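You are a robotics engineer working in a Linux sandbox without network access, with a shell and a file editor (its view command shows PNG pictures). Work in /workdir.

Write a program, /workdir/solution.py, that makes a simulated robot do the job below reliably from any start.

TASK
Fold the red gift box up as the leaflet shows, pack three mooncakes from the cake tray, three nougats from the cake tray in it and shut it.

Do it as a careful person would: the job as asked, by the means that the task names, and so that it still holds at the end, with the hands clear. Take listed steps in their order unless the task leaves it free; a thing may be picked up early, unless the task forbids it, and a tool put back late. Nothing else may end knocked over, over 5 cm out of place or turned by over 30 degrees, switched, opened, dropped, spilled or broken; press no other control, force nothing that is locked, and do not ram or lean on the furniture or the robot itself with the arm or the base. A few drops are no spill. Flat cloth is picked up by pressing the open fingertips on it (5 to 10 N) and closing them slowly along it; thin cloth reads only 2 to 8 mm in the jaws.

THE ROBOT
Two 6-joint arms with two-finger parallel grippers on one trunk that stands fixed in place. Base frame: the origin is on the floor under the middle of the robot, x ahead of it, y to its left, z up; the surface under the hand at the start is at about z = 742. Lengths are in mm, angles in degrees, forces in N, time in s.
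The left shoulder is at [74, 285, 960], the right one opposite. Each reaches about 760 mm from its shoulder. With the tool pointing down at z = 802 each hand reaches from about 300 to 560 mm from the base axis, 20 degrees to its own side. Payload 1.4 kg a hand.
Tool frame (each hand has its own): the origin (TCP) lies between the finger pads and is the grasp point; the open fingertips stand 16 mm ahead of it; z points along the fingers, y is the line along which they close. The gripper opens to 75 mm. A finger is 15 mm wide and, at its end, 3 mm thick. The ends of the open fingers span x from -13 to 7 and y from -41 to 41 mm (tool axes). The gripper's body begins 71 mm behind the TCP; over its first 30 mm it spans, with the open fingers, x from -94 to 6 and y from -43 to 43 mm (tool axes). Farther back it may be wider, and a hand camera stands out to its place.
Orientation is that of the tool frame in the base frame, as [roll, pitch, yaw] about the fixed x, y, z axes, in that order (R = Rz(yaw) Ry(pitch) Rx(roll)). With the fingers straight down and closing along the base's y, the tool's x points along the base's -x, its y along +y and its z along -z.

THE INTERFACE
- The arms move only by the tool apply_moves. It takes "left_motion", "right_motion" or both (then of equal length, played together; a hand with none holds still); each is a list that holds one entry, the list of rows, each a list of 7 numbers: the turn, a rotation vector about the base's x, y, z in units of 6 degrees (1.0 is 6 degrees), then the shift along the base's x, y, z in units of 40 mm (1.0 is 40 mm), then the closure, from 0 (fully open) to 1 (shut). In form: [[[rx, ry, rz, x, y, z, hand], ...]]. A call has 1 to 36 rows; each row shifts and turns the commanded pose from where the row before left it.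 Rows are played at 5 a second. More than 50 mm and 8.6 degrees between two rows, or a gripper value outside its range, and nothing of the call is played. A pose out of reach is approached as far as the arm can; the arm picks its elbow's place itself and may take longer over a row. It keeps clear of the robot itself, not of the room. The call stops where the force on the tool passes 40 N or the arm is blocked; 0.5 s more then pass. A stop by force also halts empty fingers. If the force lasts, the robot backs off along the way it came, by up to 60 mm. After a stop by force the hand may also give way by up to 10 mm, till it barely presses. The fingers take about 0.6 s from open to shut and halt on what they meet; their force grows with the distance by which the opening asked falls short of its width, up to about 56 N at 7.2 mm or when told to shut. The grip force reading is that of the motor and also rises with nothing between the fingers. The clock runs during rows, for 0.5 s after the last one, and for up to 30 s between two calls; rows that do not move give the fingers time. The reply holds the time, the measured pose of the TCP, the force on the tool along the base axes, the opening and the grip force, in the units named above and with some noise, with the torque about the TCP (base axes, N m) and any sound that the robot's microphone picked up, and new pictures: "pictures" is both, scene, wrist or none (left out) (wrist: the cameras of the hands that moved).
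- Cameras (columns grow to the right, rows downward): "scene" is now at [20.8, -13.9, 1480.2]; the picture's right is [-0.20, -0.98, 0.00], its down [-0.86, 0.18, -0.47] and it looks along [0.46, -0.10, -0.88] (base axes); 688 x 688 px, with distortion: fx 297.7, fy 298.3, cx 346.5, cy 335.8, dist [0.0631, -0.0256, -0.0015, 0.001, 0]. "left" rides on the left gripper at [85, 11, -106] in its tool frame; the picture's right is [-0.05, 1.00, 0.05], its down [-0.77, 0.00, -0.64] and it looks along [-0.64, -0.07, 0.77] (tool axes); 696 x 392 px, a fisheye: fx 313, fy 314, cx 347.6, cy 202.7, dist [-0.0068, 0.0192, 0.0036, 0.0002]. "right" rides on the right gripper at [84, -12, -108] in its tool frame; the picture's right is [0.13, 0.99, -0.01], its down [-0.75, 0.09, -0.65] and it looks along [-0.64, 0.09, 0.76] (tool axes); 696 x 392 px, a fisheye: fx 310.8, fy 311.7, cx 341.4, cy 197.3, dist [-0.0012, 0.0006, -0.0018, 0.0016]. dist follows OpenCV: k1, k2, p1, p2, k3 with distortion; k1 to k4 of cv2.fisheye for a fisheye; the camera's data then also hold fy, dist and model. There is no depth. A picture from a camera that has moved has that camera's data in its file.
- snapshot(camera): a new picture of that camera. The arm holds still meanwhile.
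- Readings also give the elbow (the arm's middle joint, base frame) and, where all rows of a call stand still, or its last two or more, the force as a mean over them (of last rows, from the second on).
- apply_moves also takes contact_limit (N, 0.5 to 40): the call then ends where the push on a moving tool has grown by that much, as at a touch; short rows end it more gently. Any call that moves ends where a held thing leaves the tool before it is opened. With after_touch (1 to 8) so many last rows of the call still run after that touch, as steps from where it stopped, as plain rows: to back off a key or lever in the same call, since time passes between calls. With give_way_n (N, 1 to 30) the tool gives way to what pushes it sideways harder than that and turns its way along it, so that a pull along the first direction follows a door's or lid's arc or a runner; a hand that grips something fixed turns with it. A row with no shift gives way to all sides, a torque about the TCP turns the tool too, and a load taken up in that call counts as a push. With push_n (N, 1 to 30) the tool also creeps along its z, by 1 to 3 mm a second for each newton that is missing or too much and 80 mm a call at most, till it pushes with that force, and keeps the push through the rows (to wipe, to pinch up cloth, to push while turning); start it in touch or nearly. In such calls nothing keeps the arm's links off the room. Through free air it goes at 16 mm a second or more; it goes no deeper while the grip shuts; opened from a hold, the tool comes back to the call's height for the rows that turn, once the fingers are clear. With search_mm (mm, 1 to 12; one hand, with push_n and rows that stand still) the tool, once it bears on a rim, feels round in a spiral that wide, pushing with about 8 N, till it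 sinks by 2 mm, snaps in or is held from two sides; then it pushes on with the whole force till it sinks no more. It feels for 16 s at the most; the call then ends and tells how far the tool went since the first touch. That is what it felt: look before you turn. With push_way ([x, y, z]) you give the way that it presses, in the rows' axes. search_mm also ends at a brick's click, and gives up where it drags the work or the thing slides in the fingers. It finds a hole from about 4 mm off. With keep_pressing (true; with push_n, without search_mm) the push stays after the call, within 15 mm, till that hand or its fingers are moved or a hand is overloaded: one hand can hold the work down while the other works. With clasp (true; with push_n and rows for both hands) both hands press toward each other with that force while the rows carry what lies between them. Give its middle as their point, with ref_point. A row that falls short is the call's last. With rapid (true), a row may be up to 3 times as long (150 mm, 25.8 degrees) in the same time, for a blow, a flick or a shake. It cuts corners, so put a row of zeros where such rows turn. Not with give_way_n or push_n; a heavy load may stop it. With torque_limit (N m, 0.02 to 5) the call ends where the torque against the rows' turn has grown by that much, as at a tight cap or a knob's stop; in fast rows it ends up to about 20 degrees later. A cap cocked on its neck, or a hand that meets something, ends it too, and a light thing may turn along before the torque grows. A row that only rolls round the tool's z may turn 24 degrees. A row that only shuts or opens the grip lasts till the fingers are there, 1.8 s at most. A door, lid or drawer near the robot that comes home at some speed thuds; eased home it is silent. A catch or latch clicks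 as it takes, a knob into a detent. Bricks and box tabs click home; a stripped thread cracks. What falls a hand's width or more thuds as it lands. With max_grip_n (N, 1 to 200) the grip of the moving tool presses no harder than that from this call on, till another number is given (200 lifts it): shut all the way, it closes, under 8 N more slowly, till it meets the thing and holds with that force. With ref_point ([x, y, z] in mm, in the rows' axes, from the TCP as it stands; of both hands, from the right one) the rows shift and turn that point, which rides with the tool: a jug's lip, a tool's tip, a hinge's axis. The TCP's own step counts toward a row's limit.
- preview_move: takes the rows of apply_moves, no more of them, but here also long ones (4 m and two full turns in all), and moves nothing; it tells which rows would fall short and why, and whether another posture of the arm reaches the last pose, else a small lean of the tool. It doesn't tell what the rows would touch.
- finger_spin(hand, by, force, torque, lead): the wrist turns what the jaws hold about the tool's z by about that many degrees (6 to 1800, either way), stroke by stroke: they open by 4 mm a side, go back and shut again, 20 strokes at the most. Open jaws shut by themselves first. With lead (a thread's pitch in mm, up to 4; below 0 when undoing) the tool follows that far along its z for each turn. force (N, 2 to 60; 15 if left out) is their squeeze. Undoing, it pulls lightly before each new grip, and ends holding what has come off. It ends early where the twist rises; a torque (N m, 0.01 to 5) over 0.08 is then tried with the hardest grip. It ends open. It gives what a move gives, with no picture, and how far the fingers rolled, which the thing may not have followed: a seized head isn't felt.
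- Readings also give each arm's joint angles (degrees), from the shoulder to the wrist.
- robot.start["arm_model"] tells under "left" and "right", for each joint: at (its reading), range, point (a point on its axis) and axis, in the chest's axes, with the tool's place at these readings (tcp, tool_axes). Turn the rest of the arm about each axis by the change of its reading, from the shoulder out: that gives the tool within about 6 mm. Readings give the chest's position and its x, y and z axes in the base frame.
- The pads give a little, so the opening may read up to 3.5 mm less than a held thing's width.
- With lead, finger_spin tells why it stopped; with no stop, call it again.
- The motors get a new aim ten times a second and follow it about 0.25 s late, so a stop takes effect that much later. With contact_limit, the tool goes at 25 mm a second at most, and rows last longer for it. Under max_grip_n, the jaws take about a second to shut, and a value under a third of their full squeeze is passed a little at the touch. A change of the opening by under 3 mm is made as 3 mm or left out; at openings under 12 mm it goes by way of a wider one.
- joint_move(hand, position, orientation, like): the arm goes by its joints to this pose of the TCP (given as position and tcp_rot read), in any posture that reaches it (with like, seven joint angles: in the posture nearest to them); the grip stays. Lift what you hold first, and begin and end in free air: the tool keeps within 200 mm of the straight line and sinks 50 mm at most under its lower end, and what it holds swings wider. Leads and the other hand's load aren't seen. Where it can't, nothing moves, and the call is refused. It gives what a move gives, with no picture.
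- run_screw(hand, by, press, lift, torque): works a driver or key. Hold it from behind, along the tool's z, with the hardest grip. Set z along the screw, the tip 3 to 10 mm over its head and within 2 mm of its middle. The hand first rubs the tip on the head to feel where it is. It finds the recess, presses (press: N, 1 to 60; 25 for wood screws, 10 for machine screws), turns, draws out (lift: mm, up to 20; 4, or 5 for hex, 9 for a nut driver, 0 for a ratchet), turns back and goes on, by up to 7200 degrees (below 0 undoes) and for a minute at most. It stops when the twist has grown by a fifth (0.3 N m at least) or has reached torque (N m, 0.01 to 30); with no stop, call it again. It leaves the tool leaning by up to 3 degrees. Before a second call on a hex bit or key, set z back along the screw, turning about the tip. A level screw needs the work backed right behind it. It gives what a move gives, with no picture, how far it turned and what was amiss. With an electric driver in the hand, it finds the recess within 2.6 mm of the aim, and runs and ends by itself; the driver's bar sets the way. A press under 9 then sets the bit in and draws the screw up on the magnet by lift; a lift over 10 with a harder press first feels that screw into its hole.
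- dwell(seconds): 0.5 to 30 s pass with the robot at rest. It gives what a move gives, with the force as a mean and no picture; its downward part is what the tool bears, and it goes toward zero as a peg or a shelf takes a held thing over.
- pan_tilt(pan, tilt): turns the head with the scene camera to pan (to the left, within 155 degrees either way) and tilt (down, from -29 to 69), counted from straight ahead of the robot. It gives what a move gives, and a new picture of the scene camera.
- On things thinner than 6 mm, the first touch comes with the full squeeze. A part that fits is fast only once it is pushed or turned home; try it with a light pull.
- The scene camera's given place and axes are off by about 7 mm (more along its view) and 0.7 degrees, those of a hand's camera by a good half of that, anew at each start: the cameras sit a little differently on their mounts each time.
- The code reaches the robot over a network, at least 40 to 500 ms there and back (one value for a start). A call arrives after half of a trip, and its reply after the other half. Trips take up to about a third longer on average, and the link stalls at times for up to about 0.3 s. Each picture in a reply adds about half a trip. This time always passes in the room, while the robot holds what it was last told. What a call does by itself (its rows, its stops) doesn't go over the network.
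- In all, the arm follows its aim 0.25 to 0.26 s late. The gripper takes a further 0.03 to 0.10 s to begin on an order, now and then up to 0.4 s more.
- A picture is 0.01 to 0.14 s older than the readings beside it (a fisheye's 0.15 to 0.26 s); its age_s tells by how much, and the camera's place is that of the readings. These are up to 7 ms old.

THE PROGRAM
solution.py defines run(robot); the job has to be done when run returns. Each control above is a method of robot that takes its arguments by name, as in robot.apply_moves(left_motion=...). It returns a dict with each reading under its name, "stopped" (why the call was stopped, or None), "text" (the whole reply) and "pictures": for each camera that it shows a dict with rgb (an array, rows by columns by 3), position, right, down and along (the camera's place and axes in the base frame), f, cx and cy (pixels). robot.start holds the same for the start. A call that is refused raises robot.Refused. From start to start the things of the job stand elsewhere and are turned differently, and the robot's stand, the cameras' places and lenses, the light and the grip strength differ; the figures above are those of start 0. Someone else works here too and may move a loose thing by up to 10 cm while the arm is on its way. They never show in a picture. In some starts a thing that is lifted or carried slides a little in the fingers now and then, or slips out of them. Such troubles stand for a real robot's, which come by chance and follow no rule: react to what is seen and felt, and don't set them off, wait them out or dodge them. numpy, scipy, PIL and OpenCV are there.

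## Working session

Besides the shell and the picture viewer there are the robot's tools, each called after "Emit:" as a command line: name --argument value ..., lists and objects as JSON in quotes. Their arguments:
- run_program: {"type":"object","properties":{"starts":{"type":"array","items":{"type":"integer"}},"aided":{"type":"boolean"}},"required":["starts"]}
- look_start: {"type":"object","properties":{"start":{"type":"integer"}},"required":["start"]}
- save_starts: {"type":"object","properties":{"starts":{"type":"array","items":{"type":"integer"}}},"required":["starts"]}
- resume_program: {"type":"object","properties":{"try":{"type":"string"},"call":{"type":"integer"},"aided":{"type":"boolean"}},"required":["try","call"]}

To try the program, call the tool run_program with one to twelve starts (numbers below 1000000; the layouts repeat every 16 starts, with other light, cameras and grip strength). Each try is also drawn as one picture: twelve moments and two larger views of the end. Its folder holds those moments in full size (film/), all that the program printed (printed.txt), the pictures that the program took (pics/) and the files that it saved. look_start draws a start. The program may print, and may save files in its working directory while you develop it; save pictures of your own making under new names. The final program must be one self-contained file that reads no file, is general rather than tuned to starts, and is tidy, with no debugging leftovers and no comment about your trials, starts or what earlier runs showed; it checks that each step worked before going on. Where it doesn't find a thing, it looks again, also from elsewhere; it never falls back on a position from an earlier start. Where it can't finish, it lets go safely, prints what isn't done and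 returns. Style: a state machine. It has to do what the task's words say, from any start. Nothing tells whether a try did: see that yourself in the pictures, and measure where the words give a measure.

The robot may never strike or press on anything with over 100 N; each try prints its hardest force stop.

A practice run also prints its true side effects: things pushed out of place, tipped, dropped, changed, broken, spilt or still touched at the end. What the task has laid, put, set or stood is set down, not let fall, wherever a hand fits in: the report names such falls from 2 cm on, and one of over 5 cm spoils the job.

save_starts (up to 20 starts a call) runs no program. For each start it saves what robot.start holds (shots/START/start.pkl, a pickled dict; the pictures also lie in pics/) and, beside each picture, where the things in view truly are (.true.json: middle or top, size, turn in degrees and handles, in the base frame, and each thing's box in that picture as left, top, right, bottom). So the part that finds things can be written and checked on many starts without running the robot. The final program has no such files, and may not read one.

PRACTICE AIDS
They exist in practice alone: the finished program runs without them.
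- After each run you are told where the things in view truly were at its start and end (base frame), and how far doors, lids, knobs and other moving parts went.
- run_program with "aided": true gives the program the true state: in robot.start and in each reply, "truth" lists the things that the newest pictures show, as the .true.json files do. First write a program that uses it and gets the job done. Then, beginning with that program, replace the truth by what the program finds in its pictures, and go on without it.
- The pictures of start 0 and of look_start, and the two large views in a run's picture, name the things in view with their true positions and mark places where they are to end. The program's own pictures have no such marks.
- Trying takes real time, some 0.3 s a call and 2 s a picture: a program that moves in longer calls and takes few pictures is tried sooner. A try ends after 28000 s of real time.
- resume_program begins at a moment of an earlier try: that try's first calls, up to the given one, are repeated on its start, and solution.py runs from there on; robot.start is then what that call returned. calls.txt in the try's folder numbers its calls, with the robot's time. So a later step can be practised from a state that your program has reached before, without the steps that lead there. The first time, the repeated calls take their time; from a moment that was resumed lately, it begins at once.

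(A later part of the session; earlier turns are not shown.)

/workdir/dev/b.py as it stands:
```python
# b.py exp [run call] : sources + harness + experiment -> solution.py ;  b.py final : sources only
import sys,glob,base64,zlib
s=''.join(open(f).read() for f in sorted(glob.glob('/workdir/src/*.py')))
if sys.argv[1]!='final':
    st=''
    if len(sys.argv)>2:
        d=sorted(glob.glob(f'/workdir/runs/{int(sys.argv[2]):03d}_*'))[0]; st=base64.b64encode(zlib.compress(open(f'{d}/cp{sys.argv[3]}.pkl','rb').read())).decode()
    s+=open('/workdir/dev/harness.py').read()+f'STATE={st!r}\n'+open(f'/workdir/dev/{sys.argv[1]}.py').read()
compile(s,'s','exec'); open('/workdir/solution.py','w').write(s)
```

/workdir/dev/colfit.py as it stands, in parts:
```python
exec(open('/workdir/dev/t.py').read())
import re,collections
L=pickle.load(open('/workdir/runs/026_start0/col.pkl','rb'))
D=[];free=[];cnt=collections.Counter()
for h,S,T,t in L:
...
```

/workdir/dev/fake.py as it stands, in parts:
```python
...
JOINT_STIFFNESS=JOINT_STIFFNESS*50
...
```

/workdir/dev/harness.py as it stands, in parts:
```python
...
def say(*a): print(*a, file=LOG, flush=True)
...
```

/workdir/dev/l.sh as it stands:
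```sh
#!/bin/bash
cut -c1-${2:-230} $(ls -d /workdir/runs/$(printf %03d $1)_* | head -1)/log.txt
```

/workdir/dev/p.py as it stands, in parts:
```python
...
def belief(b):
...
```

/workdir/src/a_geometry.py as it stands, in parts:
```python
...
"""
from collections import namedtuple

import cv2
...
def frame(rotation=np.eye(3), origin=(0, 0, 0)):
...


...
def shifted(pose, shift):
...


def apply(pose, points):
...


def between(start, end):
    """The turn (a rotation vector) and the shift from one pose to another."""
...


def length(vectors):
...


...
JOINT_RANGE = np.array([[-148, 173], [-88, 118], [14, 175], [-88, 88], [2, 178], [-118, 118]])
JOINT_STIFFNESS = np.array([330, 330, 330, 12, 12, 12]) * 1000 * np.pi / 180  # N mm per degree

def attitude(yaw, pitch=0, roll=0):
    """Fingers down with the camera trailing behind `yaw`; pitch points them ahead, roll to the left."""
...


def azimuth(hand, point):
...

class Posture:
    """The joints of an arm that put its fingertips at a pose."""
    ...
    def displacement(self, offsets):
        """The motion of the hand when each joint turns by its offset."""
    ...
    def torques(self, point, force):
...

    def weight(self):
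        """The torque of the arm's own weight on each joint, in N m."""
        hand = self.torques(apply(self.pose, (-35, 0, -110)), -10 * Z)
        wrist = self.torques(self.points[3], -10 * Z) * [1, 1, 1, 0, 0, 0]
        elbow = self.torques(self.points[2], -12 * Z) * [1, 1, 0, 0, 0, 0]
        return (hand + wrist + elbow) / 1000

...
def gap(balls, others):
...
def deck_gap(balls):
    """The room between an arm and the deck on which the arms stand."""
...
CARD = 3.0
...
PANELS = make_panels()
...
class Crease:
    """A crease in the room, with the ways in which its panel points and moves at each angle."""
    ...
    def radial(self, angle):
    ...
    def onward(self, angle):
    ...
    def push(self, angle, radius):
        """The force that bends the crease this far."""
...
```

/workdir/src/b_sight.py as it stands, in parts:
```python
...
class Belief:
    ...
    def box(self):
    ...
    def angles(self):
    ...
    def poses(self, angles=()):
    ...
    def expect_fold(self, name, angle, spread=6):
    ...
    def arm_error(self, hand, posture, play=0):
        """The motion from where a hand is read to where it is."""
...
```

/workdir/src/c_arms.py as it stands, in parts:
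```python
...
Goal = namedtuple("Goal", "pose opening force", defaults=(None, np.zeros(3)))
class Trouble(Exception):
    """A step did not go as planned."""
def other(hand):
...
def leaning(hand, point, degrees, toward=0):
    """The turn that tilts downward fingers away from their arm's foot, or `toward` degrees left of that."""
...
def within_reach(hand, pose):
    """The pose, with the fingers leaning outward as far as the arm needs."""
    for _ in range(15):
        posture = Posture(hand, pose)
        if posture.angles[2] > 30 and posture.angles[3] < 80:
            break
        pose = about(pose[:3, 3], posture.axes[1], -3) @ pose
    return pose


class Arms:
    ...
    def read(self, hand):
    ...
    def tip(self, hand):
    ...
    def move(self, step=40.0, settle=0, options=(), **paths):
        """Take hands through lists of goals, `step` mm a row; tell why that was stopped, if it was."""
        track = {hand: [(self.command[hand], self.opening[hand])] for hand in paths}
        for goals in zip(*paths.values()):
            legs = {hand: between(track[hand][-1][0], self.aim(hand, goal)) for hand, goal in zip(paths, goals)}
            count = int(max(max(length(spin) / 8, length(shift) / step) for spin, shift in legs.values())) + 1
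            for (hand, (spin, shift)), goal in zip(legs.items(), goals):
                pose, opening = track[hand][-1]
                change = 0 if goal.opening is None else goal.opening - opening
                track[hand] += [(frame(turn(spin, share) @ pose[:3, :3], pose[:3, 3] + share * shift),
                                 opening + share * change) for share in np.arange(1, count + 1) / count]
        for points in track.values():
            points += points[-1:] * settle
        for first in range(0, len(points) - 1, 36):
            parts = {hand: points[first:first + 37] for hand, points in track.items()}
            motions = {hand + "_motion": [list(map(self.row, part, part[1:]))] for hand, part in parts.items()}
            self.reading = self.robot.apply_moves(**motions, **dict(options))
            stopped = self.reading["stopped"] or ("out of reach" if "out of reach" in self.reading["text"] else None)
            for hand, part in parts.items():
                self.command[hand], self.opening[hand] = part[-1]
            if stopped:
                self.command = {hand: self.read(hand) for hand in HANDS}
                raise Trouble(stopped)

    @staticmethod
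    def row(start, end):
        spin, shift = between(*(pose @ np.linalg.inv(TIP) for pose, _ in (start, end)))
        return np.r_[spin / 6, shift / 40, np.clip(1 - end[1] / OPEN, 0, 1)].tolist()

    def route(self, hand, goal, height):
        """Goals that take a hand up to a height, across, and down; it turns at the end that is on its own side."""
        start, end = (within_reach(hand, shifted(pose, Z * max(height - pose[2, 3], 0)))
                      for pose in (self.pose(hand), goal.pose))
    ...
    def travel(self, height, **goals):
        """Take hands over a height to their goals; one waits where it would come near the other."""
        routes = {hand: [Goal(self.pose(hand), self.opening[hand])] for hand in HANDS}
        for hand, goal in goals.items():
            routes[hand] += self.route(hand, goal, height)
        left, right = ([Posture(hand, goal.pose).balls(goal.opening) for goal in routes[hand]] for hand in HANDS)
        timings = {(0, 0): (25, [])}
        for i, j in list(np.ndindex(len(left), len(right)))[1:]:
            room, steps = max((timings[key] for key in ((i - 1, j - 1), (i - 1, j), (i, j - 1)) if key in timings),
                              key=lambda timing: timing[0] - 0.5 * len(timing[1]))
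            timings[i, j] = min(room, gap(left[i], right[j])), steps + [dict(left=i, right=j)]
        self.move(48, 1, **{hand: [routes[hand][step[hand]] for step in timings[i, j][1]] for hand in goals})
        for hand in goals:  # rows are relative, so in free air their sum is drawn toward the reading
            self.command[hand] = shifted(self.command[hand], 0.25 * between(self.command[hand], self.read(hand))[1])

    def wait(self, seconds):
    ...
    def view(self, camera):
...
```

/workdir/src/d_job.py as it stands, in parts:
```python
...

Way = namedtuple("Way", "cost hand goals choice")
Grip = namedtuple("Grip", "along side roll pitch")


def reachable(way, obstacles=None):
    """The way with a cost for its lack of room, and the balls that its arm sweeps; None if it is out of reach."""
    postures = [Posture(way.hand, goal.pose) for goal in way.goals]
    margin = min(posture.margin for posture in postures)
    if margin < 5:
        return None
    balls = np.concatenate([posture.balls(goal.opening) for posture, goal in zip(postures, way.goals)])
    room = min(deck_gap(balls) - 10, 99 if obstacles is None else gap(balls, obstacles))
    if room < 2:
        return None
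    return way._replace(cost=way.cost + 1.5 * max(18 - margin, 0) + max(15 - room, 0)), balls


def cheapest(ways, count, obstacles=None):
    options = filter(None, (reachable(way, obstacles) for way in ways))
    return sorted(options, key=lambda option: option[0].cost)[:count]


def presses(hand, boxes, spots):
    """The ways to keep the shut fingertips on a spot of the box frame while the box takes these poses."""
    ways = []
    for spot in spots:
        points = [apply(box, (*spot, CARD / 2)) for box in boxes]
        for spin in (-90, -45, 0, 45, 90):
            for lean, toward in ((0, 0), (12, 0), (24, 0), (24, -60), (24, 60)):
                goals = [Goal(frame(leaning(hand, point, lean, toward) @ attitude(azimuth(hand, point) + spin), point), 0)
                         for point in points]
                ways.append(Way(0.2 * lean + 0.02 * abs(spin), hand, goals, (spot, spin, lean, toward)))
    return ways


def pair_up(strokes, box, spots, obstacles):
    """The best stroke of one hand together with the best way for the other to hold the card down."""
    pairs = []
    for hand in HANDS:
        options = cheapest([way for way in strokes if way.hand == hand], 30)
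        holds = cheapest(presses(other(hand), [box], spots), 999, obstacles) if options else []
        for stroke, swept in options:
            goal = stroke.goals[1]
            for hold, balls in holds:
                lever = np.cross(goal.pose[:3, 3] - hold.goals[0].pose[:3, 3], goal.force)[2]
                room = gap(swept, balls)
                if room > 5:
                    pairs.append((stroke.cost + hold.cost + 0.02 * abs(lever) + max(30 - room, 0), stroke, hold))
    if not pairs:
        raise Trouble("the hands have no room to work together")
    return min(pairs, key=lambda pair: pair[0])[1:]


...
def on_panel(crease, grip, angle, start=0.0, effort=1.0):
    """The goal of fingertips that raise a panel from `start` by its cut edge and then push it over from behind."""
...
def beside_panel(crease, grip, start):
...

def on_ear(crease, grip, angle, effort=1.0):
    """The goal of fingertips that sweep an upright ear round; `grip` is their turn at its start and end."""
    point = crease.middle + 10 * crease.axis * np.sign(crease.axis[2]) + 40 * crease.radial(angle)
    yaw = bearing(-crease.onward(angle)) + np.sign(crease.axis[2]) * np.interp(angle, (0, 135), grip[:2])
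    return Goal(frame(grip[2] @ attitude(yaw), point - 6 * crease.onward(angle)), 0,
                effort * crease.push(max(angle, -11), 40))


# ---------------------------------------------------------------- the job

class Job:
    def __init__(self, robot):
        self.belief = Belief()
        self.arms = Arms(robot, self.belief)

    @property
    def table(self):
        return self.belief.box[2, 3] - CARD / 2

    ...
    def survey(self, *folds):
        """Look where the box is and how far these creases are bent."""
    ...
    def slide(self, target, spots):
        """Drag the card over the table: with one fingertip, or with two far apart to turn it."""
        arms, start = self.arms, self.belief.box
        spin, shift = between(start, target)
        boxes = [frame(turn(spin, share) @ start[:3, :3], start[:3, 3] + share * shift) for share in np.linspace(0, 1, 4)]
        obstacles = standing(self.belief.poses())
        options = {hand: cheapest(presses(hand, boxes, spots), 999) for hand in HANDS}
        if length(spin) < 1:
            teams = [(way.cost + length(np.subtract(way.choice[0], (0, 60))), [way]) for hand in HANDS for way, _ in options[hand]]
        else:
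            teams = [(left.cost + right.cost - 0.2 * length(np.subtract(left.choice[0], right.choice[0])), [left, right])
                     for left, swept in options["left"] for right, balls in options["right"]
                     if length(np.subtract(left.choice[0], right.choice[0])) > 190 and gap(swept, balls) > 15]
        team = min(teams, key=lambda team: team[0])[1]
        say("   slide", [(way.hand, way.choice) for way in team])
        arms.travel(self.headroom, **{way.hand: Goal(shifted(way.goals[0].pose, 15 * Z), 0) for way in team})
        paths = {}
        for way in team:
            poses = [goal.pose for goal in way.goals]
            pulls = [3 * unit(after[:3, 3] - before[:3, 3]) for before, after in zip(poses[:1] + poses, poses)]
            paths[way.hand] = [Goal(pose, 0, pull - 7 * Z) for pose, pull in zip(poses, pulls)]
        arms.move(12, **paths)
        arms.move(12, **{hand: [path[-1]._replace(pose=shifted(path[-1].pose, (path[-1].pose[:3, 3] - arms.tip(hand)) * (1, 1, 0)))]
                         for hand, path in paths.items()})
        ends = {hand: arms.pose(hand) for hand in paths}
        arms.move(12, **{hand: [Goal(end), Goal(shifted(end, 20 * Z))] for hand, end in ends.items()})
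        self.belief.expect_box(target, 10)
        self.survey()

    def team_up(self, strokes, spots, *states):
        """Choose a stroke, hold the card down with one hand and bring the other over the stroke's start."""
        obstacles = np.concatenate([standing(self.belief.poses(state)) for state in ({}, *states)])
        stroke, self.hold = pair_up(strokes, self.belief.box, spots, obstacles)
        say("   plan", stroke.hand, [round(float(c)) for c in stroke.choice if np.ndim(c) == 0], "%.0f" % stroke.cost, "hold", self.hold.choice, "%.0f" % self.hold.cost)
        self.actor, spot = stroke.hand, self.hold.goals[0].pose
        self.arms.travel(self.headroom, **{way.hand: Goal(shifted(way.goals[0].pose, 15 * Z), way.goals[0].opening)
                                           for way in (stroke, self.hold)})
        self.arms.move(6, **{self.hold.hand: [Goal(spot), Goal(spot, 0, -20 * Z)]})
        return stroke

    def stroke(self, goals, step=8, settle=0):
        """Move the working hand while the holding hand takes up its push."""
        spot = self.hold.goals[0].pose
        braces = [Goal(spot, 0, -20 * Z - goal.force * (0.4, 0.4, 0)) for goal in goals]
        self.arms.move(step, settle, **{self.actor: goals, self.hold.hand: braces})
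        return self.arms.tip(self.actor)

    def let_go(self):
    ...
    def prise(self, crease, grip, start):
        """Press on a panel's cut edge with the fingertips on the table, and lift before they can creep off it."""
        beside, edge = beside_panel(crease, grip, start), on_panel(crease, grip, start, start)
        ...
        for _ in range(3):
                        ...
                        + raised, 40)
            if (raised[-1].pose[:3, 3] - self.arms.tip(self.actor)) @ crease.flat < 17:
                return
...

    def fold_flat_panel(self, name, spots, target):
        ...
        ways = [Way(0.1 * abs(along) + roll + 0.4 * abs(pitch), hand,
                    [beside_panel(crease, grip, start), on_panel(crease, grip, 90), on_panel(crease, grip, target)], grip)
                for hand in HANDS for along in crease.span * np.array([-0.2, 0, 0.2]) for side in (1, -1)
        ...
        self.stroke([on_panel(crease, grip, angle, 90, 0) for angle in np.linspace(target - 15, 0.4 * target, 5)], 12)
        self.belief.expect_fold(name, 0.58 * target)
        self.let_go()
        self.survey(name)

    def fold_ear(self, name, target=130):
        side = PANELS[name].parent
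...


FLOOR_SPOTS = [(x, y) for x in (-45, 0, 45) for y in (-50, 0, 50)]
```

```bash
cd /workdir && python - <<'E'
p='/workdir/src/d_job.py'; s=open(p).read()
a=s.index('def presses('); b=s.index('def pair_up(')
s=s[:a]+'''def peg(hand, stance, point):
    """The pose of shut fingers that are used as a peg."""
    return frame(leaning(hand, point, stance.lean, stance.toward) @ attitude(azimuth(hand, point) + stance.spin), point)


def presses(hand, boxes, spots):
    """The ways to keep the shut fingertips on a spot of the box frame while the box takes these poses."""
    return [Way(0.3 * stance.lean + 0.02 * abs(stance.spin), hand,
                [Goal(peg(hand, stance, apply(box, (*spot, CARD / 2))), 0) for box in boxes], (spot, stance))
            for spot in spots for stance in STANCES]


'''+s[b:]
s=s.replace('''Grip = namedtuple("Grip", "along side roll pitch")
''','''Grip = namedtuple("Grip", "along side roll pitch")
Stance = namedtuple("Stance", "spin lean toward")
STANCES = [Stance(spin, *lean) for spin in (-95, -45, 0, 45, 95) for lean in ((0, 0), (12, 0), (24, 0), (20, -60), (20, 60))]
FINGER_END = np.array([(x, sign * y, z) for x, y, z in ((5, 3, 0), (-5, 3, 0), (5, 5, -14), (-13, 5, -14)) for sign in (1, -1)])
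''')
a=s.index('def on_ear('); b=s.index('# ---------------------------------------------------------------- the job')
s=s[:a]+'''def on_ear(crease, hand, stance, angle, effort=1.0):
    """The goal of fingertips that sweep an upright ear round."""
    pose = peg(hand, stance, crease.middle + 9 * crease.axis * np.sign(crease.axis[2]) + 37 * crease.radial(angle))
    ahead = (FINGER_END @ pose[:3, :3].T @ crease.onward(angle)).max() + CARD / 2
    return Goal(shifted(pose, 4 * pose[:3, 0] @ crease.radial(angle) * crease.radial(angle) - ahead * crease.onward(angle)), 0,
                effort * crease.push(max(angle, -11), 37))


'''+s[b:]
a=s.index('    def fold_ear('); b=s.index('        self.belief.expect_fold(name, 0.58 * target)\n        self.let_go()\n        self.survey(side')
s=s[:a]+'''    def fold_ear(self, name, target=135):
        side = PANELS[name].parent
        crease, start = Crease(self.belief.poses(), name), self.belief.angles[name] - 25
        ways = [Way(0.5 * stance.lean, hand, [on_ear(crease, hand, stance, angle) for angle in np.linspace(start, target, 4)], stance)
                for hand in HANDS for stance in STANCES]
        _, hand, _, stance = self.team_up(ways, FLOOR_SPOTS, {name: 90}, {name: target})
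        self.stroke([on_ear(crease, hand, stance, angle) for angle in np.linspace(start, target, 14)], 12, 2)
        self.arms.view(self.actor)
        self.arms.wait(6)
        self.stroke([on_ear(crease, hand, stance, angle, 0) for angle in np.linspace(target - 15, 0.4 * target, 5)], 15)
'''+s[b:]
s=s.replace('''"hold", self.hold.choice,''','''"hold", self.hold.choice[0], self.hold.choice[1][:],''')
open(p,'w').write(s)
E
python dev/b.py e3 22 27 && python dev/fake.py
```

```text
cpu 3.331941604614258
   plan right [-34, 1, 0, 12] 8 hold (45, 50) (95, 0, 0) 2
   scan left side 76.55999999999999
== left side @39 t=0
   plan left [0, -1, 0, 0] 2 hold (-45, -50) (45, 12, 0) 4
   scan right side 76.55999999999999
== right side @51 t=0
   plan right [45, 0, 0] 0 hold (45, 50) (95, 0, 0) 2
   scan left side 76.55999999999999
   scan left front ear 78.3
== left front ear @62 t=0
   plan right [-45, 12, 0] 6 hold (-45, 50) (45, 0, 0) 1
   scan right side 76.55999999999999
   scan right front ear 78.3
== right front ear @73 t=0
   plan left [95, 0, 0] 0 hold (45, -50) (0, 12, 0) 4
   scan left side 76.55999999999999
   scan left back ear 78.3
== left back ear @84 t=0
   plan left [95, 0, 0] 0 hold (-45, -50) (45, 0, 0) 1
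   scan right side 76.55999999999999
   scan right back ear 78.3
== right back ear @95 t=0
== end @95 t=0
```

Emit:
resume_program --try "022_start0" --call 27 --aided true

```text
start 0: the program ran to its end; ended at 80 s after 8 calls; force stops 0; side effects: gift is still touched; picture: runs/033_start0/film.png
truly, at the start (base frame, mm): red gift box middle [425.0, 126.0, 744.0], turned -20.0 degrees; mooncake middle [471.0, -344.0, 756.0], turned 10.0 degrees; red gift box inside top [425.0, 128.0, 745.0], turned -20.0 degrees; mooncake middle [358.0, -272.0, 756.0], turned 133.0 degrees; mooncake middle [450.0, -170.0, 756.0], turned 145.0 degrees; nougat middle [388.0, -363.0, 756.0], turned 123.0 degrees; nougat middle [361.0, -186.0, 756.0], turned -17.0 degrees; nougat middle [459.0, -262.0, 756.0], turned 31.0 degrees; red gift box left front ear middle [265.0, 66.0, 744.0], turned to -0.0 degrees (shut 90.0, open 0.0); cake tray middle [414.0, -260.0, 749.0], turned -167.0 degrees; red gift box wall top middle [375.0, -8.0, 744.0], turned to -0.0 degrees (shut 90.0, open 0.0); red gift box inner wall middle [364.0, -35.0, 744.0], turned to -0.0 degrees (shut 90.0, open 0.0); red gift box front wall middle [385.0, 20.0, 744.0], turned to -0.0 degrees (shut 90.0, open 0.0); red gift box left side middle [305.0, 171.0, 744.0], turned to 0.0 degrees (shut 90.0, open 0.0); red gift box right front ear middle [505.0, -24.0, 744.0], turned to 0.0 degrees (shut 90.0, open 0.0); red gift box left back ear middle [344.0, 276.0, 744.0], turned to 0.0 degrees (shut 90.0, open 0.0)
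truly, at the end (base frame, mm): red gift box middle [402.0, 135.0, 744.0], turned -4.0 degrees; mooncake middle [471.0, -344.0, 756.0], turned 10.0 degrees; red gift box inside top [402.0, 136.0, 745.0], turned -4.0 degrees; mooncake middle [358.0, -272.0, 756.0], turned 133.0 degrees; mooncake middle [450.0, -170.0, 756.0], turned 145.0 degrees; nougat middle [388.0, -363.0, 756.0], turned 123.0 degrees; nougat middle [361.0, -186.0, 756.0], turned -17.0 degrees; nougat middle [459.0, -262.0, 756.0], turned 31.0 degrees; red gift box left side middle [274.0, 143.0, 744.0], turned to 0.0 degrees (shut 90.0, open 0.0); red gift box back wall middle [409.0, 248.0, 744.0], turned to 0.0 degrees (shut 90.0, open 0.0); red gift box left front ear middle [267.0, 31.0, 744.0], turned to 0.0 degrees (shut 90.0, open 0.0); red gift box right side middle [530.0, 126.0, 744.0], turned to 0.0 degrees (shut 90.0, open 0.0); red gift box right back ear middle [537.0, 239.0, 744.0], turned to 0.0 degrees (shut 90.0, open 0.0); red gift box left back ear middle [281.0, 255.0, 744.0], turned to 0.0 degrees (shut 90.0, open 0.0); red gift box front wall middle [394.0, 22.0, 744.0], turned to 0.0 degrees (shut 90.0, open 0.0); red gift box lid middle [416.0, 356.0, 744.0], turned to -0.0 degrees (shut 90.0, open 0.0)
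truly, parts that move: red gift box left front ear turns from 90 (shut) to 0 (open) degrees: -0 at the start, -0 to -0 on the way, 0 at the end; red gift box wall top turns from 90 (shut) to 0 (open) degrees: -0 at the start, -0 to -0 on the way, 0 at the end; red gift box inner wall turns from 90 (shut) to 0 (open) degrees: -0 at the start, -0 to -0 on the way, 0 at the end; red gift box front wall turns from 90 (shut) to 0 (open) degrees: -0 at the start, -0 to -0 on the way, 0 at the end; red gift box left side turns from 90 (shut) to 0 (open) degrees: 0 at the start, 0 to 0.5 on the way, 0 at the end; red gift box right front ear turns from 90 (shut) to 0 (open) degrees: 0 at the start, 0 to 0 on the way, 0 at the end; red gift box left back ear turns from 90 (shut) to 0 (open) degrees: 0 at the start, 0 to 0 on the way, 0 at the end; red gift box left lid wing turns from 90 (shut) to 0 (open) degrees: 0 at the start, 0 to 0 on the way, 0 at the end
```

```bash
cd /workdir && dev/l.sh 33 | grep -v 'w75'
```

```text
   plan right [-34, 1, 0, 12] 8 hold (45, 50) (95, 0, 0) 2
#28 l[44.7 50.9 19.0] F(-0 -0 1) w0 r[-167.4 -33.5 12.4] F(-1 1 -0) w0
#29 l[42.2 51.3 -1.0] F(2 0 20) w0
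#30 l[41.7 51.2 -1.1] F(-0 2 18) w0 r[-133.7 -30.9 26.1] F(1 4 -2) w0 rgb=(398, 136, 744, -5, 0)
#31 l[44.1 51.0 -1.2] F(-1 1 21) w0 r[-164.6 -33.7 12.0] F(-0 0 1) w0
#32 l[42.2 51.4 -1.2] F(3 1 18) w0 r[-131.9 -29.8 25.2] F(3 6 -2) w0 rgb=(401, 135, 744, -4, 0)
#33 l[44.6 51.4 -1.1] F(0 1 20) w0 r[-165.2 -34.1 9.9] F(1 1 1) w0
#34 l[42.7 51.3 -1.4] F(0 1 20) w0 r[-131.7 -31.3 26.1] F(0 -1 -1) w0 rgb=(402, 135, 744, -4, 0)
#35 l[45.1 50.9 -0.9] F(-2 2 19) w0 r[-164.6 -33.5 11.1] F(0 -0 0) w0
Traceback (most recent call last):
  File "solution.py", line 937, in run
    try: main(j)
         ~~~~^^^
  File "solution.py", line 947, in main
    j.fold_flat_panel(n,FLOOR_SPOTS,132); SPY.mark(n)
    ~~~~~~~~~~~~~~~~~^^^^^^^^^^^^^^^^^^^
  File "solution.py", line 857, in fold_flat_panel
    self.prise(crease, grip, start)
    ~~~~~~~~~~^^^^^^^^^^^^^^^^^^^^^
  File "solution.py", line 847, in prise
    raise Trouble("the fingertips slipped off the card's edge")
<run_path>.Trouble: the fingertips slipped off the card's edge

== end @35 t=80
```

```bash
cd /workdir && cat > dev/e4.py <<'E'
def main(j):
    A=j.arms; rng=np.random.default_rng(3)
    c=Crease(j.belief.poses(),'left side'); m0=c.middle.copy(); b0=np.array(SPY.T['left side']['centre'])
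    g0=Grip(-10,1,0,12)
    j.team_up([Way(0,'right',[beside_panel(c,g0,0),on_panel(c,g0,20)],g0)],[(45,0)])
    def E(pitch,a,F,N=0,dz=0,ex=0):
        g=on_panel(c,Grip(-10,1,0,pitch),a)
        return Goal(shifted(g.pose,ex*c.flat+dz*Z),0,c.push(a,53)*min(a/5,1)-F*c.radial(a)-N*Z)
    import itertools
    C=list(itertools.product((0,12),(0,1),(8,11),(4,8),(0,1)))
    rel=lambda g:(A.tip('right')-g.pose[:3,3])@j.belief.box[:3,:3]
    for k in rng.permutation(len(C)):
      p,pause,F,N,un=C[k]; ex=6
      try:
        c.middle=m0+(np.array(SPY.T['left side']['centre'])-b0)*(1,1,0)
        a=[E(p,0,0,0,12,ex),E(p,0,0,0,0,ex),E(p,0,0,6,0,ex),E(p,0,0,6,0,ex),E(p,0,F/2,3),E(p,0,F,3),E(p,0,F,N),E(p,0,F,N)]
        b=[E(p,0,F,0)]*un+[E(p,15,F)]; o=''
        if pause:
            j.stroke(a,40); t0=rel(E(p,0,0)); f0=A.reading['right_contact_force']; o='x%.0f z%.1f fx%.0f fz%.0f'%(t0[0],t0[2],-f0[0],f0[2]); j.stroke(b,40)
        else: j.stroke(a+b,40)
        say('TRY',*C[k],'->',SPY.T['left side']['now'],o,'| x%.0f'%rel(E(p,15,0))[0])
      except Trouble as e: say(e)
      j.stroke([E(p,12,0,0,0,12),E(p,12,0,0,10,12),E(5,0,0,0,20,-8),E(5,0,0,4,1,-8),E(5,0,0,4,1,-8),E(5,0,0,4,1,-8),E(5,0,0,0,12,-8)],30)
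E
python dev/b.py e4 22 27 && python dev/fake.py | tail -3
```

```text
TRY 12 1 8 4 0 -> 0 x1 z0.0 fx0 fz-1 | x1
== end @109 t=0
```

Emit:
resume_program --try "022_start0" --call 27 --aided true

```text
start 0: the program ran to its end; ended at 60 s after 0 calls; force stops 0; side effects: none; picture: runs/034_start0/film.png
truly, at the start (base frame, mm): red gift box middle [425.0, 126.0, 744.0], turned -20.0 degrees; mooncake middle [471.0, -344.0, 756.0], turned 10.0 degrees; red gift box inside top [425.0, 128.0, 745.0], turned -20.0 degrees; mooncake middle [358.0, -272.0, 756.0], turned 133.0 degrees; mooncake middle [450.0, -170.0, 756.0], turned 145.0 degrees; nougat middle [388.0, -363.0, 756.0], turned 123.0 degrees; nougat middle [361.0, -186.0, 756.0], turned -17.0 degrees; nougat middle [459.0, -262.0, 756.0], turned 31.0 degrees; red gift box left front ear middle [265.0, 66.0, 744.0], turned to -0.0 degrees (shut 90.0, open 0.0); cake tray middle [414.0, -260.0, 749.0], turned -167.0 degrees; red gift box wall top middle [375.0, -8.0, 744.0], turned to -0.0 degrees (shut 90.0, open 0.0); red gift box inner wall middle [364.0, -35.0, 744.0], turned to -0.0 degrees (shut 90.0, open 0.0); red gift box front wall middle [385.0, 20.0, 744.0], turned to -0.0 degrees (shut 90.0, open 0.0); red gift box left side middle [305.0, 171.0, 744.0], turned to 0.0 degrees (shut 90.0, open 0.0); red gift box right front ear middle [505.0, -24.0, 744.0], turned to 0.0 degrees (shut 90.0, open 0.0); red gift box left back ear middle [344.0, 276.0, 744.0], turned to 0.0 degrees (shut 90.0, open 0.0)
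truly, at the end (base frame, mm): red gift box middle [394.0, 136.0, 744.0], turned -6.0 degrees; mooncake middle [471.0, -344.0, 756.0], turned 10.0 degrees; red gift box inside top [395.0, 138.0, 745.0], turned -6.0 degrees; mooncake middle [358.0, -272.0, 756.0], turned 133.0 degrees; mooncake middle [450.0, -170.0, 756.0], turned 145.0 degrees; nougat middle [388.0, -363.0, 756.0], turned 123.0 degrees; nougat middle [361.0, -186.0, 756.0], turned -17.0 degrees; nougat middle [459.0, -262.0, 756.0], turned 31.0 degrees; red gift box left lid wing middle [302.0, 372.0, 744.0], turned to 0.0 degrees (shut 90.0, open 0.0); cake tray middle [414.0, -260.0, 749.0], turned -167.0 degrees; red gift box lid flap middle [430.0, 459.0, 744.0], turned to 0.0 degrees (shut 90.0, open 0.0); red gift box lid middle [419.0, 356.0, 744.0], turned to 0.0 degrees (shut 90.0, open 0.0); red gift box left back ear middle [279.0, 262.0, 744.0], turned to 0.0 degrees (shut 90.0, open 0.0); red gift box inner wall middle [375.0, -35.0, 744.0], turned to 0.0 degrees (shut 90.0, open 0.0); red gift box wall top middle [379.0, -6.0, 744.0], turned to 0.0 degrees (shut 90.0, open 0.0); red gift box left front ear middle [255.0, 38.0, 744.0], turned to 0.0 degrees (shut 90.0, open 0.0)
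truly, parts that move: red gift box left front ear turns from 90 (shut) to 0 (open) degrees: -0 at the start, -0 to -0 on the way, 0 at the end; red gift box wall top turns from 90 (shut) to 0 (open) degrees: -0 at the start, -0 to -0 on the way, 0 at the end; red gift box inner wall turns from 90 (shut) to 0 (open) degrees: -0 at the start, -0 to -0 on the way, 0 at the end; red gift box front wall turns from 90 (shut) to 0 (open) degrees: -0 at the start, -0 to -0 on the way, -0 at the end; red gift box left side turns from 90 (shut) to 0 (open) degrees: 0 at the start, 0 to 0 on the way, 0 at the end; red gift box right front ear turns from 90 (shut) to 0 (open) degrees: 0 at the start, 0 to 0 on the way, 0 at the end; red gift box left back ear turns from 90 (shut) to 0 (open) degrees: 0 at the start, 0 to 0 on the way, 0 at the end; red gift box left lid wing turns from 90 (shut) to 0 (open) degrees: 0 at the start, 0 to 0 on the way, 0 at the end
```

```bash
cd /workdir && dev/l.sh 34 | grep TRY | sort -k2,2n -k3,3n -k4,4n -k5,5n | sed 's/TRY //; s/  */ /g; s/\[ /[/g'; dev/l.sh 34 | grep -v '^#\|TRY\|~~' | tail
```

```text
Traceback (most recent call last):
  File "solution.py", line 937, in run
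    try: main(j)
  File "solution.py", line 947, in main
    c=Crease(j.belief.poses(),'left side'); m0=c.middle.copy(); b0=np.array(SPY.T['left side']['centre'])
KeyError: 'left side'

== end @27 t=60
```

```bash
cd /workdir && python - <<'E'
p='/workdir/dev/e4.py'; s=open(p).read()
s=s.replace("; b0=np.array(SPY.T['left side']['centre'])","").replace("    import itertools","    b0=np.array(SPY.T['left side']['centre']); import itertools")
open(p,'w').write(s)
E
python dev/b.py e4 22 27
```

```text
(no output)
```

Emit:
resume_program --try "022_start0" --call 27 --aided true

```text
start 0: the program ran to its end; ended at 71 s after 5 calls; force stops 0; side effects: gift is still touched; picture: runs/035_start0/film.png
truly, at the start (base frame, mm): red gift box middle [425.0, 126.0, 744.0], turned -20.0 degrees; mooncake middle [471.0, -344.0, 756.0], turned 10.0 degrees; red gift box inside top [425.0, 128.0, 745.0], turned -20.0 degrees; mooncake middle [358.0, -272.0, 756.0], turned 133.0 degrees; mooncake middle [450.0, -170.0, 756.0], turned 145.0 degrees; nougat middle [388.0, -363.0, 756.0], turned 123.0 degrees; nougat middle [361.0, -186.0, 756.0], turned -17.0 degrees; nougat middle [459.0, -262.0, 756.0], turned 31.0 degrees; red gift box left front ear middle [265.0, 66.0, 744.0], turned to -0.0 degrees (shut 90.0, open 0.0); cake tray middle [414.0, -260.0, 749.0], turned -167.0 degrees; red gift box wall top middle [375.0, -8.0, 744.0], turned to -0.0 degrees (shut 90.0, open 0.0); red gift box inner wall middle [364.0, -35.0, 744.0], turned to -0.0 degrees (shut 90.0, open 0.0); red gift box front wall middle [385.0, 20.0, 744.0], turned to -0.0 degrees (shut 90.0, open 0.0); red gift box left side middle [305.0, 171.0, 744.0], turned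 to 0.0 degrees (shut 90.0, open 0.0); red gift box right front ear middle [505.0, -24.0, 744.0], turned to 0.0 degrees (shut 90.0, open 0.0); red gift box left back ear middle [344.0, 276.0, 744.0], turned to 0.0 degrees (shut 90.0, open 0.0)
truly, at the end (base frame, mm): red gift box middle [395.0, 136.0, 744.0], turned -6.0 degrees; mooncake middle [471.0, -344.0, 756.0], turned 10.0 degrees; red gift box inside top [395.0, 138.0, 745.0], turned -6.0 degrees; mooncake middle [358.0, -272.0, 756.0], turned 133.0 degrees; mooncake middle [450.0, -170.0, 756.0], turned 145.0 degrees; nougat middle [388.0, -363.0, 756.0], turned 123.0 degrees; nougat middle [361.0, -186.0, 756.0], turned -17.0 degrees; nougat middle [459.0, -262.0, 756.0], turned 31.0 degrees; red gift box left side middle [268.0, 150.0, 744.0], turned to 0.1 degrees (shut 90.0, open 0.0); red gift box right side middle [523.0, 122.0, 744.0], turned to 0.0 degrees (shut 90.0, open 0.0); red gift box left front ear middle [256.0, 38.0, 744.0], turned to 0.0 degrees (shut 90.0, open 0.0); red gift box front wall middle [383.0, 23.0, 744.0], turned to 0.0 degrees (shut 90.0, open 0.0); red gift box back wall middle [408.0, 249.0, 744.0], turned to 0.0 degrees (shut 90.0, open 0.0); red gift box left back ear middle [280.0, 262.0, 744.0], turned to 0.0 degrees (shut 90.0, open 0.0); red gift box right front ear middle [510.0, 10.0, 744.0], turned to 0.0 degrees (shut 90.0, open 0.0); red gift box right back ear middle [535.0, 234.0, 744.0], turned to 0.0 degrees (shut 90.0, open 0.0)
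truly, parts that move: red gift box left front ear turns from 90 (shut) to 0 (open) degrees: -0 at the start, -0 to -0 on the way, 0 at the end; red gift box wall top turns from 90 (shut) to 0 (open) degrees: -0 at the start, -0 to -0 on the way, 0 at the end; red gift box inner wall turns from 90 (shut) to 0 (open) degrees: -0 at the start, -0 to -0 on the way, 0 at the end; red gift box front wall turns from 90 (shut) to 0 (open) degrees: -0 at the start, -0 to -0 on the way, 0 at the end; red gift box left side turns from 90 (shut) to 0 (open) degrees: 0 at the start, 0 to 7.8 on the way, 0.1 at the end; red gift box right front ear turns from 90 (shut) to 0 (open) degrees: 0 at the start, 0 to 0 on the way, 0 at the end; red gift box left back ear turns from 90 (shut) to 0 (open) degrees: 0 at the start, 0 to 0 on the way, 0 at the end; red gift box left lid wing turns from 90 (shut) to 0 (open) degrees: 0 at the start, 0 to 0 on the way, 0 at the end
```

```bash
cd /workdir && dev/l.sh 35 | grep TRY | sort -k2,2n -k3,3n -k4,4n -k5,5n | sed 's/TRY //; s/  */ /g; s/\[ /[/g'; dev/l.sh 35 | grep -v '^#\|TRY\|~~' | tail
```

```text
12 1 11 4 0 -> 7.8 x8 z1.2 fx9 fz7 | x7
    try: main(j)
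  File "solution.py", line 967, in main
    j.stroke([E(p,12,0,0,0,12),E(p,12,0,0,10,12),E(5,0,0,0,20,-8),E(5,0,0,4,1,-8),E(5,0,0,4,1,-8),E(5,0,0,4,1,-8),E(5,0,0,0,12,-8)],30)
  File "solution.py", line 829, in stroke
    self.arms.move(step, settle, **{self.actor: goals, self.hold.hand: braces})
  File "solution.py", line 600, in move
    raise Trouble(stopped)
<run_path>.Trouble: out of reach

== end @32 t=70
```

```bash
cd /workdir && python - <<'E'
p='/workdir/dev/e4.py'; s=open(p).read()
s=s.replace("    c=Crease","    j.slide(shifted(j.belief.box,(0,-35,0)),[(0,60)])\n    c=Crease").replace("      j.stroke([E(p,12,0,0,0,12)","      try: j.stroke([E(p,12,0,0,0,12)")+"      except Trouble as e: say(e)\n"
open(p,'w').write(s)
E
python dev/b.py e4 22 27 && python dev/fake.py | grep -c UNREACH
```

```text
0
```

Emit:
resume_program --try "022_start0" --call 27 --aided true

```text
start 0: the program ran to its end; ended at 183 s after 80 calls; force stops 6, the hardest at 47 N; side effects: gift is still touched; picture: runs/036_start0/film.png
truly, at the start (base frame, mm): red gift box middle [425.0, 126.0, 744.0], turned -20.0 degrees; mooncake middle [471.0, -344.0, 756.0], turned 10.0 degrees; red gift box inside top [425.0, 128.0, 745.0], turned -20.0 degrees; mooncake middle [358.0, -272.0, 756.0], turned 133.0 degrees; mooncake middle [450.0, -170.0, 756.0], turned 145.0 degrees; nougat middle [388.0, -363.0, 756.0], turned 123.0 degrees; nougat middle [361.0, -186.0, 756.0], turned -17.0 degrees; nougat middle [459.0, -262.0, 756.0], turned 31.0 degrees; red gift box left front ear middle [265.0, 66.0, 744.0], turned to -0.0 degrees (shut 90.0, open 0.0); cake tray middle [414.0, -260.0, 749.0], turned -167.0 degrees; red gift box wall top middle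 [375.0, -8.0, 744.0], turned to -0.0 degrees (shut 90.0, open 0.0); red gift box inner wall middle [364.0, -35.0, 744.0], turned to -0.0 degrees (shut 90.0, open 0.0); red gift box front wall middle [385.0, 20.0, 744.0], turned to -0.0 degrees (shut 90.0, open 0.0); red gift box left side middle [305.0, 171.0, 744.0], turned to 0.0 degrees (shut 90.0, open 0.0); red gift box right front ear middle [505.0, -24.0, 744.0], turned to 0.0 degrees (shut 90.0, open 0.0); red gift box left back ear middle [344.0, 276.0, 744.0], turned to 0.0 degrees (shut 90.0, open 0.0)
truly, at the end (base frame, mm): red gift box middle [427.0, 107.0, 744.0], turned -6.0 degrees; mooncake middle [471.0, -344.0, 756.0], turned 10.0 degrees; red gift box inside top [427.0, 109.0, 745.0], turned -6.0 degrees; mooncake middle [358.0, -272.0, 756.0], turned 133.0 degrees; mooncake middle [450.0, -170.0, 756.0], turned 145.0 degrees; nougat middle [388.0, -363.0, 756.0], turned 123.0 degrees; nougat middle [361.0, -186.0, 756.0], turned -17.0 degrees; nougat middle [459.0, -262.0, 756.0], turned 31.0 degrees; red gift box left side middle [299.0, 120.0, 744.0], turned to -0.0 degrees (shut 90.0, open 0.0); red gift box left front ear middle [288.0, 8.0, 744.0], turned to 0.7 degrees (shut 90.0, open 0.0); red gift box back wall middle [438.0, 220.0, 744.0], turned to 0.0 degrees (shut 90.0, open 0.0); red gift box front wall middle [415.0, -6.0, 744.0], turned to 0.0 degrees (shut 90.0, open 0.0); red gift box left back ear middle [311.0, 232.0, 744.0], turned to 0.8 degrees (shut 90.0, open 0.0); red gift box right side middle [554.0, 94.0, 744.0], turned to 0.0 degrees (shut 90.0, open 0.0); red gift box wall top middle [412.0, -35.0, 744.0], turned to -0.0 degrees (shut 90.0, open 0.0); red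 gift box right back ear middle [565.0, 206.0, 744.0], turned to 0.1 degrees (shut 90.0, open 0.0)
truly, parts that move: red gift box left front ear turns from 90 (shut) to 0 (open) degrees: -0 at the start, -0 to 0.8 on the way, 0.7 at the end; red gift box wall top turns from 90 (shut) to 0 (open) degrees: -0 at the start, -0 to -0 on the way, -0 at the end; red gift box inner wall turns from 90 (shut) to 0 (open) degrees: -0 at the start, -0 to -0 on the way, 0 at the end; red gift box front wall turns from 90 (shut) to 0 (open) degrees: -0 at the start, -0 to -0 on the way, 0 at the end; red gift box left side turns from 90 (shut) to 0 (open) degrees: 0 at the start, 0 to 10.7 on the way, -0 at the end; red gift box right front ear turns from 90 (shut) to 0 (open) degrees: 0 at the start, 0 to 0 on the way, 0 at the end; red gift box left back ear turns from 90 (shut) to 0 (open) degrees: 0 at the start, 0 to 0.8 on the way, 0.8 at the end; red gift box left lid wing turns from 90 (shut) to 0 (open) degrees: 0 at the start, 0 to 0 on the way, 0 at the end
```

```bash
cd /workdir && dev/l.sh 36 | grep TRY | sort -k2,2n -k3,3n -k4,4n -k5,5n | sed 's/TRY //; s/  */ /g; s/\[ /[/g'; dev/l.sh 36 | grep -v '^#\|TRY\|~~' | tail
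```

```text
12 0 8 4 0 -> 0.3 | x22
12 0 8 4 1 -> 7.5 | x5
12 0 8 8 1 -> 1.4 | x27
12 0 11 8 1 -> 8.2 | x11
12 1 8 4 0 -> 0.5 x8 z0.6 fx10 fz6 | x26
12 1 8 4 1 -> 8.3 x4 z0.3 fx8 fz8 | x5
12 1 11 4 0 -> 9.9 x6 z1.2 fx8 fz5 | x6
12 1 11 4 1 -> 9.1 x7 z1.2 fx9 fz4 | x6
12 1 11 8 0 -> 8.2 x6 z0.8 fx8 fz10 | x6
12 1 11 8 1 -> 10.7 x8 z0.5 fx9 fz11 | x8
out of reach
out of reach
out of reach
out of reach
out of reach
stopped in row 3 (left hand): the force on the tool passed its limit at 47 N (the readings are from after the stop); the commanded pose is now the measured one
out of reach
out of reach
stopped in row 3 (left hand): the force on the tool passed its limit at 46 N (the readings are from after the stop); the commanded pose is now the measured one
== end @107 t=183
```

```bash
cd /workdir && dev/l.sh 36 400 | grep -o '![a-z]* hand out.*' | head -3; python - <<'E'
p='/workdir/src/a_geometry.py'; s=open(p).read()
s=s.replace("[330, 330, 330, 12, 12, 12]","[310, 310, 310, 9.4, 9.4, 9.4]").replace("from collections import namedtuple\n","import re\nfrom collections import namedtuple\n")
s=s.replace('''    def weight(self):''','''    def led(self, force):
        """The pose to ask of the soft joints so that the fingertips push with a force."""
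        return self.displacement(self.torques(self.pose[:3, 3], force) / JOINT_STIFFNESS) @ self.pose

    def weight(self):''')
open(p,'w').write(s)
p='/workdir/src/c_arms.py'; s=open(p).read()
s=s.replace('''            posture = Posture(hand, pose)
            pose = np.linalg.inv(self.belief.arm_error(hand, posture)) @ goal.pose
        lead = posture.torques(pose[:3, 3], goal.force) / JOINT_STIFFNESS
        return posture.displacement(lead) @ pose
''','''            pose = np.linalg.inv(self.belief.arm_error(hand, Posture(hand, pose))) @ goal.pose
        return Posture(hand, pose).led(goal.force)
''')
a=s.index('            stopped = self.reading["stopped"] or'); b=s.index('    @staticmethod')
s=s[:a]+'''            short = {hand: int(row) for hand, row in re.findall(r"(\\w+) hand out of reach.*?row (\\d+)", self.reading["text"])}
            for hand, part in parts.items():
                self.command[hand], self.opening[hand] = part[min(short.values(), default=-1) - (hand in short)]
            if self.reading["stopped"] and not short:
                self.command = {hand: self.read(hand) for hand in HANDS}
            if self.reading["stopped"] or short:
                raise Trouble(self.reading["stopped"] or "a hand fell short of its goal")

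'''+s[b:]
s=s.replace('''            self.command[hand] = shifted(self.command[hand], 0.25 * between(self.command[hand], self.read(hand))[1])
''','''            spin, shift = between(self.command[hand], self.read(hand))
            lost = length(spin) > 2.5 or length(shift) > 10
            self.command[hand] = self.read(hand) if lost else shifted(self.command[hand], 0.25 * shift)
''')
open(p,'w').write(s)
p='/workdir/src/d_job.py'; s=open(p).read()
s=s.replace('''    margin = min(posture.margin for posture in postures)
''','''    margin = min(Posture(way.hand, posture.led(goal.force)).margin if goal.force.any() and posture.margin > 5
                 else posture.margin for posture, goal in zip(postures, way.goals))
''')
s=s.replace("-20 * Z","-HOLD * Z").replace("(0.4, 0.4, 0)","(0.35, 0.35, 0)").replace("class Job:","HOLD = 23\n\n\nclass Job:")
s=s.replace("[beside_panel(crease, grip, start), on_panel(crease, grip, 90),","[beside_panel(crease, grip, start), on_panel(crease, grip, start), on_panel(crease, grip, 90),")
s=s.replace("crease.flat < 17","crease.flat < 19")
open(p,'w').write(s)
E
python dev/b.py e3 22 27 && python dev/fake.py | grep -v scan
```

```text
!right hand out of reach, approached as far as the arm can: row 1 (row 1: the arm would meet the other arm; short by 6.0 mm and 2.0 degrees)
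!left hand out of reach, approached as far as the arm can: row 1 (row 1: the arm would meet the other arm; short by 15.0 mm and 3.0 degrees) !right hand out of reach, approached as far as the arm can: row 1 (row 1: the arm would meet the other arm; short by 11.0 mm and 2.0 degrees)
!right hand out of reach, approached as far as the arm can: row 1 (row 1: the arm would meet the other arm; short by 7.0 mm and 2.0 degrees)
cpu 3.962620973587036
   plan left [34, 1, 0, -10] 7 hold (45, 0) (0, 24, 0) 7
== left side @39 t=0
   plan left [0, -1, 0, 0] 2 hold (-45, 0) (-95, 24, 0) 9
== right side @51 t=0
   plan right [45, 0, 0] 0 hold (45, 50) (95, 0, 0) 2
== left front ear @62 t=0
   plan right [-45, 12, 0] 6 hold (-45, 50) (45, 0, 0) 1
== right front ear @73 t=0
   plan left [95, 0, 0] 0 hold (45, -50) (0, 12, 0) 4
== left back ear @84 t=0
   plan left [95, 0, 0] 0 hold (-45, -50) (45, 0, 0) 1
== right back ear @95 t=0
== end @95 t=0
```

```bash
cd /workdir && python - <<'E'
p='/workdir/src/d_job.py'; s=open(p).read()
a=s.index('def reachable('); b=s.index('def cheapest(')
s=s[:a]+'''def reachable(way, obstacles=None):
    """The way with a cost for its lack of room, and the balls that its arm sweeps; None if it is out of reach."""
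    margins, balls, room = [], [], 99
    for goal in way.goals:
        posture = Posture(way.hand, goal.pose)
        if posture.margin < 5:
            return None
        margins.append(posture.margin)
        balls.append(posture.balls(goal.opening))
        if obstacles is not None:
            room = min(room, gap(balls[-1], obstacles))
        if length(goal.force) > 2:  # the robot also judges the pose that is asked of it
            posture = Posture(way.hand, posture.led(goal.force))
            margins.append(posture.margin)
            balls.append(posture.balls(goal.opening)[8:])
    balls = np.concatenate(balls)
    room = min(room, deck_gap(balls) - 10)
    if room < 2 or min(margins) < 5:
        return None
    return way._replace(cost=way.cost + 1.5 * max(18 - min(margins), 0) + max(15 - room, 0)), balls


'''+s[b:]
s=s.replace('''def presses(hand, boxes, spots):''','''def presses(hand, boxes, spots, load):''').replace("(*spot, CARD / 2))), 0) for box","(*spot, CARD / 2))), 0, -load * Z) for box")
s=s.replace("presses(other(hand), [box], spots)","presses(other(hand), [box], spots, HOLD)").replace("presses(hand, boxes, spots), 999","presses(hand, boxes, spots, 7), 999")
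s=s.replace("if room > 5:","if room > 12:").replace("max(30 - room, 0), stroke","max(35 - room, 0), stroke")
s=s.replace("HOLD = 23\n\n\nclass Job:","class Job:").replace('Way = namedtuple','HOLD = 23\nWay = namedtuple')
s=s.replace("for x in (-45, 0, 45) for y in (-50, 0, 50)","for x in (-70, -35, 0, 35, 70) for y in (-45, 0, 45)")
open(p,'w').write(s)
E
python dev/b.py e3 22 27 && python dev/fake.py | grep -v scan
```

```text
cpu 7.096286296844482
   plan left [-34, -1, 0, 0] 8 hold (70, -45) (-95, 20, 60) 8
== left side @39 t=0
   plan left [0, -1, 0, -10] 4 hold (-70, 0) (-95, 12, 0) 6
== right side @51 t=0
   plan right [45, 0, 0] 0 hold (35, 45) (95, 0, 0) 2
== left front ear @62 t=0
   plan right [-45, 12, 0] 6 hold (-70, 45) (45, 0, 0) 1
== right front ear @73 t=0
   plan left [95, 0, 0] 0 hold (35, -45) (0, 12, 0) 4
== left back ear @84 t=0
   plan left [95, 0, 0] 0 hold (-70, -45) (0, 0, 0) 0
== right back ear @95 t=0
== end @95 t=0
```

Emit:
resume_program --try "022_start0" --call 27 --aided true

```text
start 0: the program ran to its end; ended at 75 s after 3 calls; force stops 1, the hardest at 40 N; side effects: gift is still touched; picture: runs/037_start0/film.png
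truly, at the start (base frame, mm): red gift box middle [425.0, 126.0, 744.0], turned -20.0 degrees; mooncake middle [471.0, -344.0, 756.0], turned 10.0 degrees; red gift box inside top [425.0, 128.0, 745.0], turned -20.0 degrees; mooncake middle [358.0, -272.0, 756.0], turned 133.0 degrees; mooncake middle [450.0, -170.0, 756.0], turned 145.0 degrees; nougat middle [388.0, -363.0, 756.0], turned 123.0 degrees; nougat middle [361.0, -186.0, 756.0], turned -17.0 degrees; nougat middle [459.0, -262.0, 756.0], turned 31.0 degrees; red gift box left front ear middle [265.0, 66.0, 744.0], turned to -0.0 degrees (shut 90.0, open 0.0); cake tray middle [414.0, -260.0, 749.0], turned -167.0 degrees; red gift box wall top middle [375.0, -8.0, 744.0], turned to -0.0 degrees (shut 90.0, open 0.0); red gift box inner wall middle [364.0, -35.0, 744.0], turned to -0.0 degrees (shut 90.0, open 0.0); red gift box front wall middle [385.0, 20.0, 744.0], turned to -0.0 degrees (shut 90.0, open 0.0); red gift box left side middle [305.0, 171.0, 744.0], turned to 0.0 degrees (shut 90.0, open 0.0); red gift box right front ear middle [505.0, -24.0, 744.0], turned to 0.0 degrees (shut 90.0, open 0.0); red gift box left back ear middle [344.0, 276.0, 744.0], turned to 0.0 degrees (shut 90.0, open 0.0)
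truly, at the end (base frame, mm): red gift box middle [395.0, 134.0, 744.0], turned -7.0 degrees; mooncake middle [471.0, -344.0, 756.0], turned 10.0 degrees; red gift box inside top [395.0, 136.0, 745.0], turned -7.0 degrees; mooncake middle [358.0, -272.0, 756.0], turned 133.0 degrees; mooncake middle [450.0, -170.0, 756.0], turned 145.0 degrees; nougat middle [388.0, -363.0, 756.0], turned 123.0 degrees; nougat middle [361.0, -186.0, 756.0], turned -17.0 degrees; nougat middle [459.0, -262.0, 756.0], turned 31.0 degrees; red gift box left side middle [268.0, 149.0, 744.0], turned to 0.4 degrees (shut 90.0, open 0.0); red gift box right side middle [522.0, 120.0, 744.0], turned to 0.0 degrees (shut 90.0, open 0.0); red gift box left back ear middle [281.0, 261.0, 744.0], turned to 0.0 degrees (shut 90.0, open 0.0); red gift box right back ear middle [535.0, 232.0, 744.0], turned to 0.0 degrees (shut 90.0, open 0.0); red gift box right front ear middle [509.0, 8.0, 744.0], turned to 0.0 degrees (shut 90.0, open 0.0); red gift box back wall middle [408.0, 247.0, 744.0], turned to 0.0 degrees (shut 90.0, open 0.0); red gift box front wall middle [382.0, 22.0, 744.0], turned to 0.0 degrees (shut 90.0, open 0.0); red gift box left front ear middle [255.0, 37.0, 744.0], turned to 0.0 degrees (shut 90.0, open 0.0)
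truly, parts that move: red gift box left front ear turns from 90 (shut) to 0 (open) degrees: -0 at the start, -0 to -0 on the way, 0 at the end; red gift box wall top turns from 90 (shut) to 0 (open) degrees: -0 at the start, -0 to -0 on the way, 0 at the end; red gift box inner wall turns from 90 (shut) to 0 (open) degrees: -0 at the start, -0 to -0 on the way, 0 at the end; red gift box front wall turns from 90 (shut) to 0 (open) degrees: -0 at the start, -0 to -0 on the way, 0 at the end; red gift box left side turns from 90 (shut) to 0 (open) degrees: 0 at the start, 0 to 0.4 on the way, 0.4 at the end; red gift box right front ear turns from 90 (shut) to 0 (open) degrees: 0 at the start, 0 to 0 on the way, 0 at the end; red gift box left back ear turns from 90 (shut) to 0 (open) degrees: 0 at the start, 0 to 0 on the way, 0 at the end; red gift box left lid wing turns from 90 (shut) to 0 (open) degrees: 0 at the start, 0 to 0 on the way, 0 at the end
```

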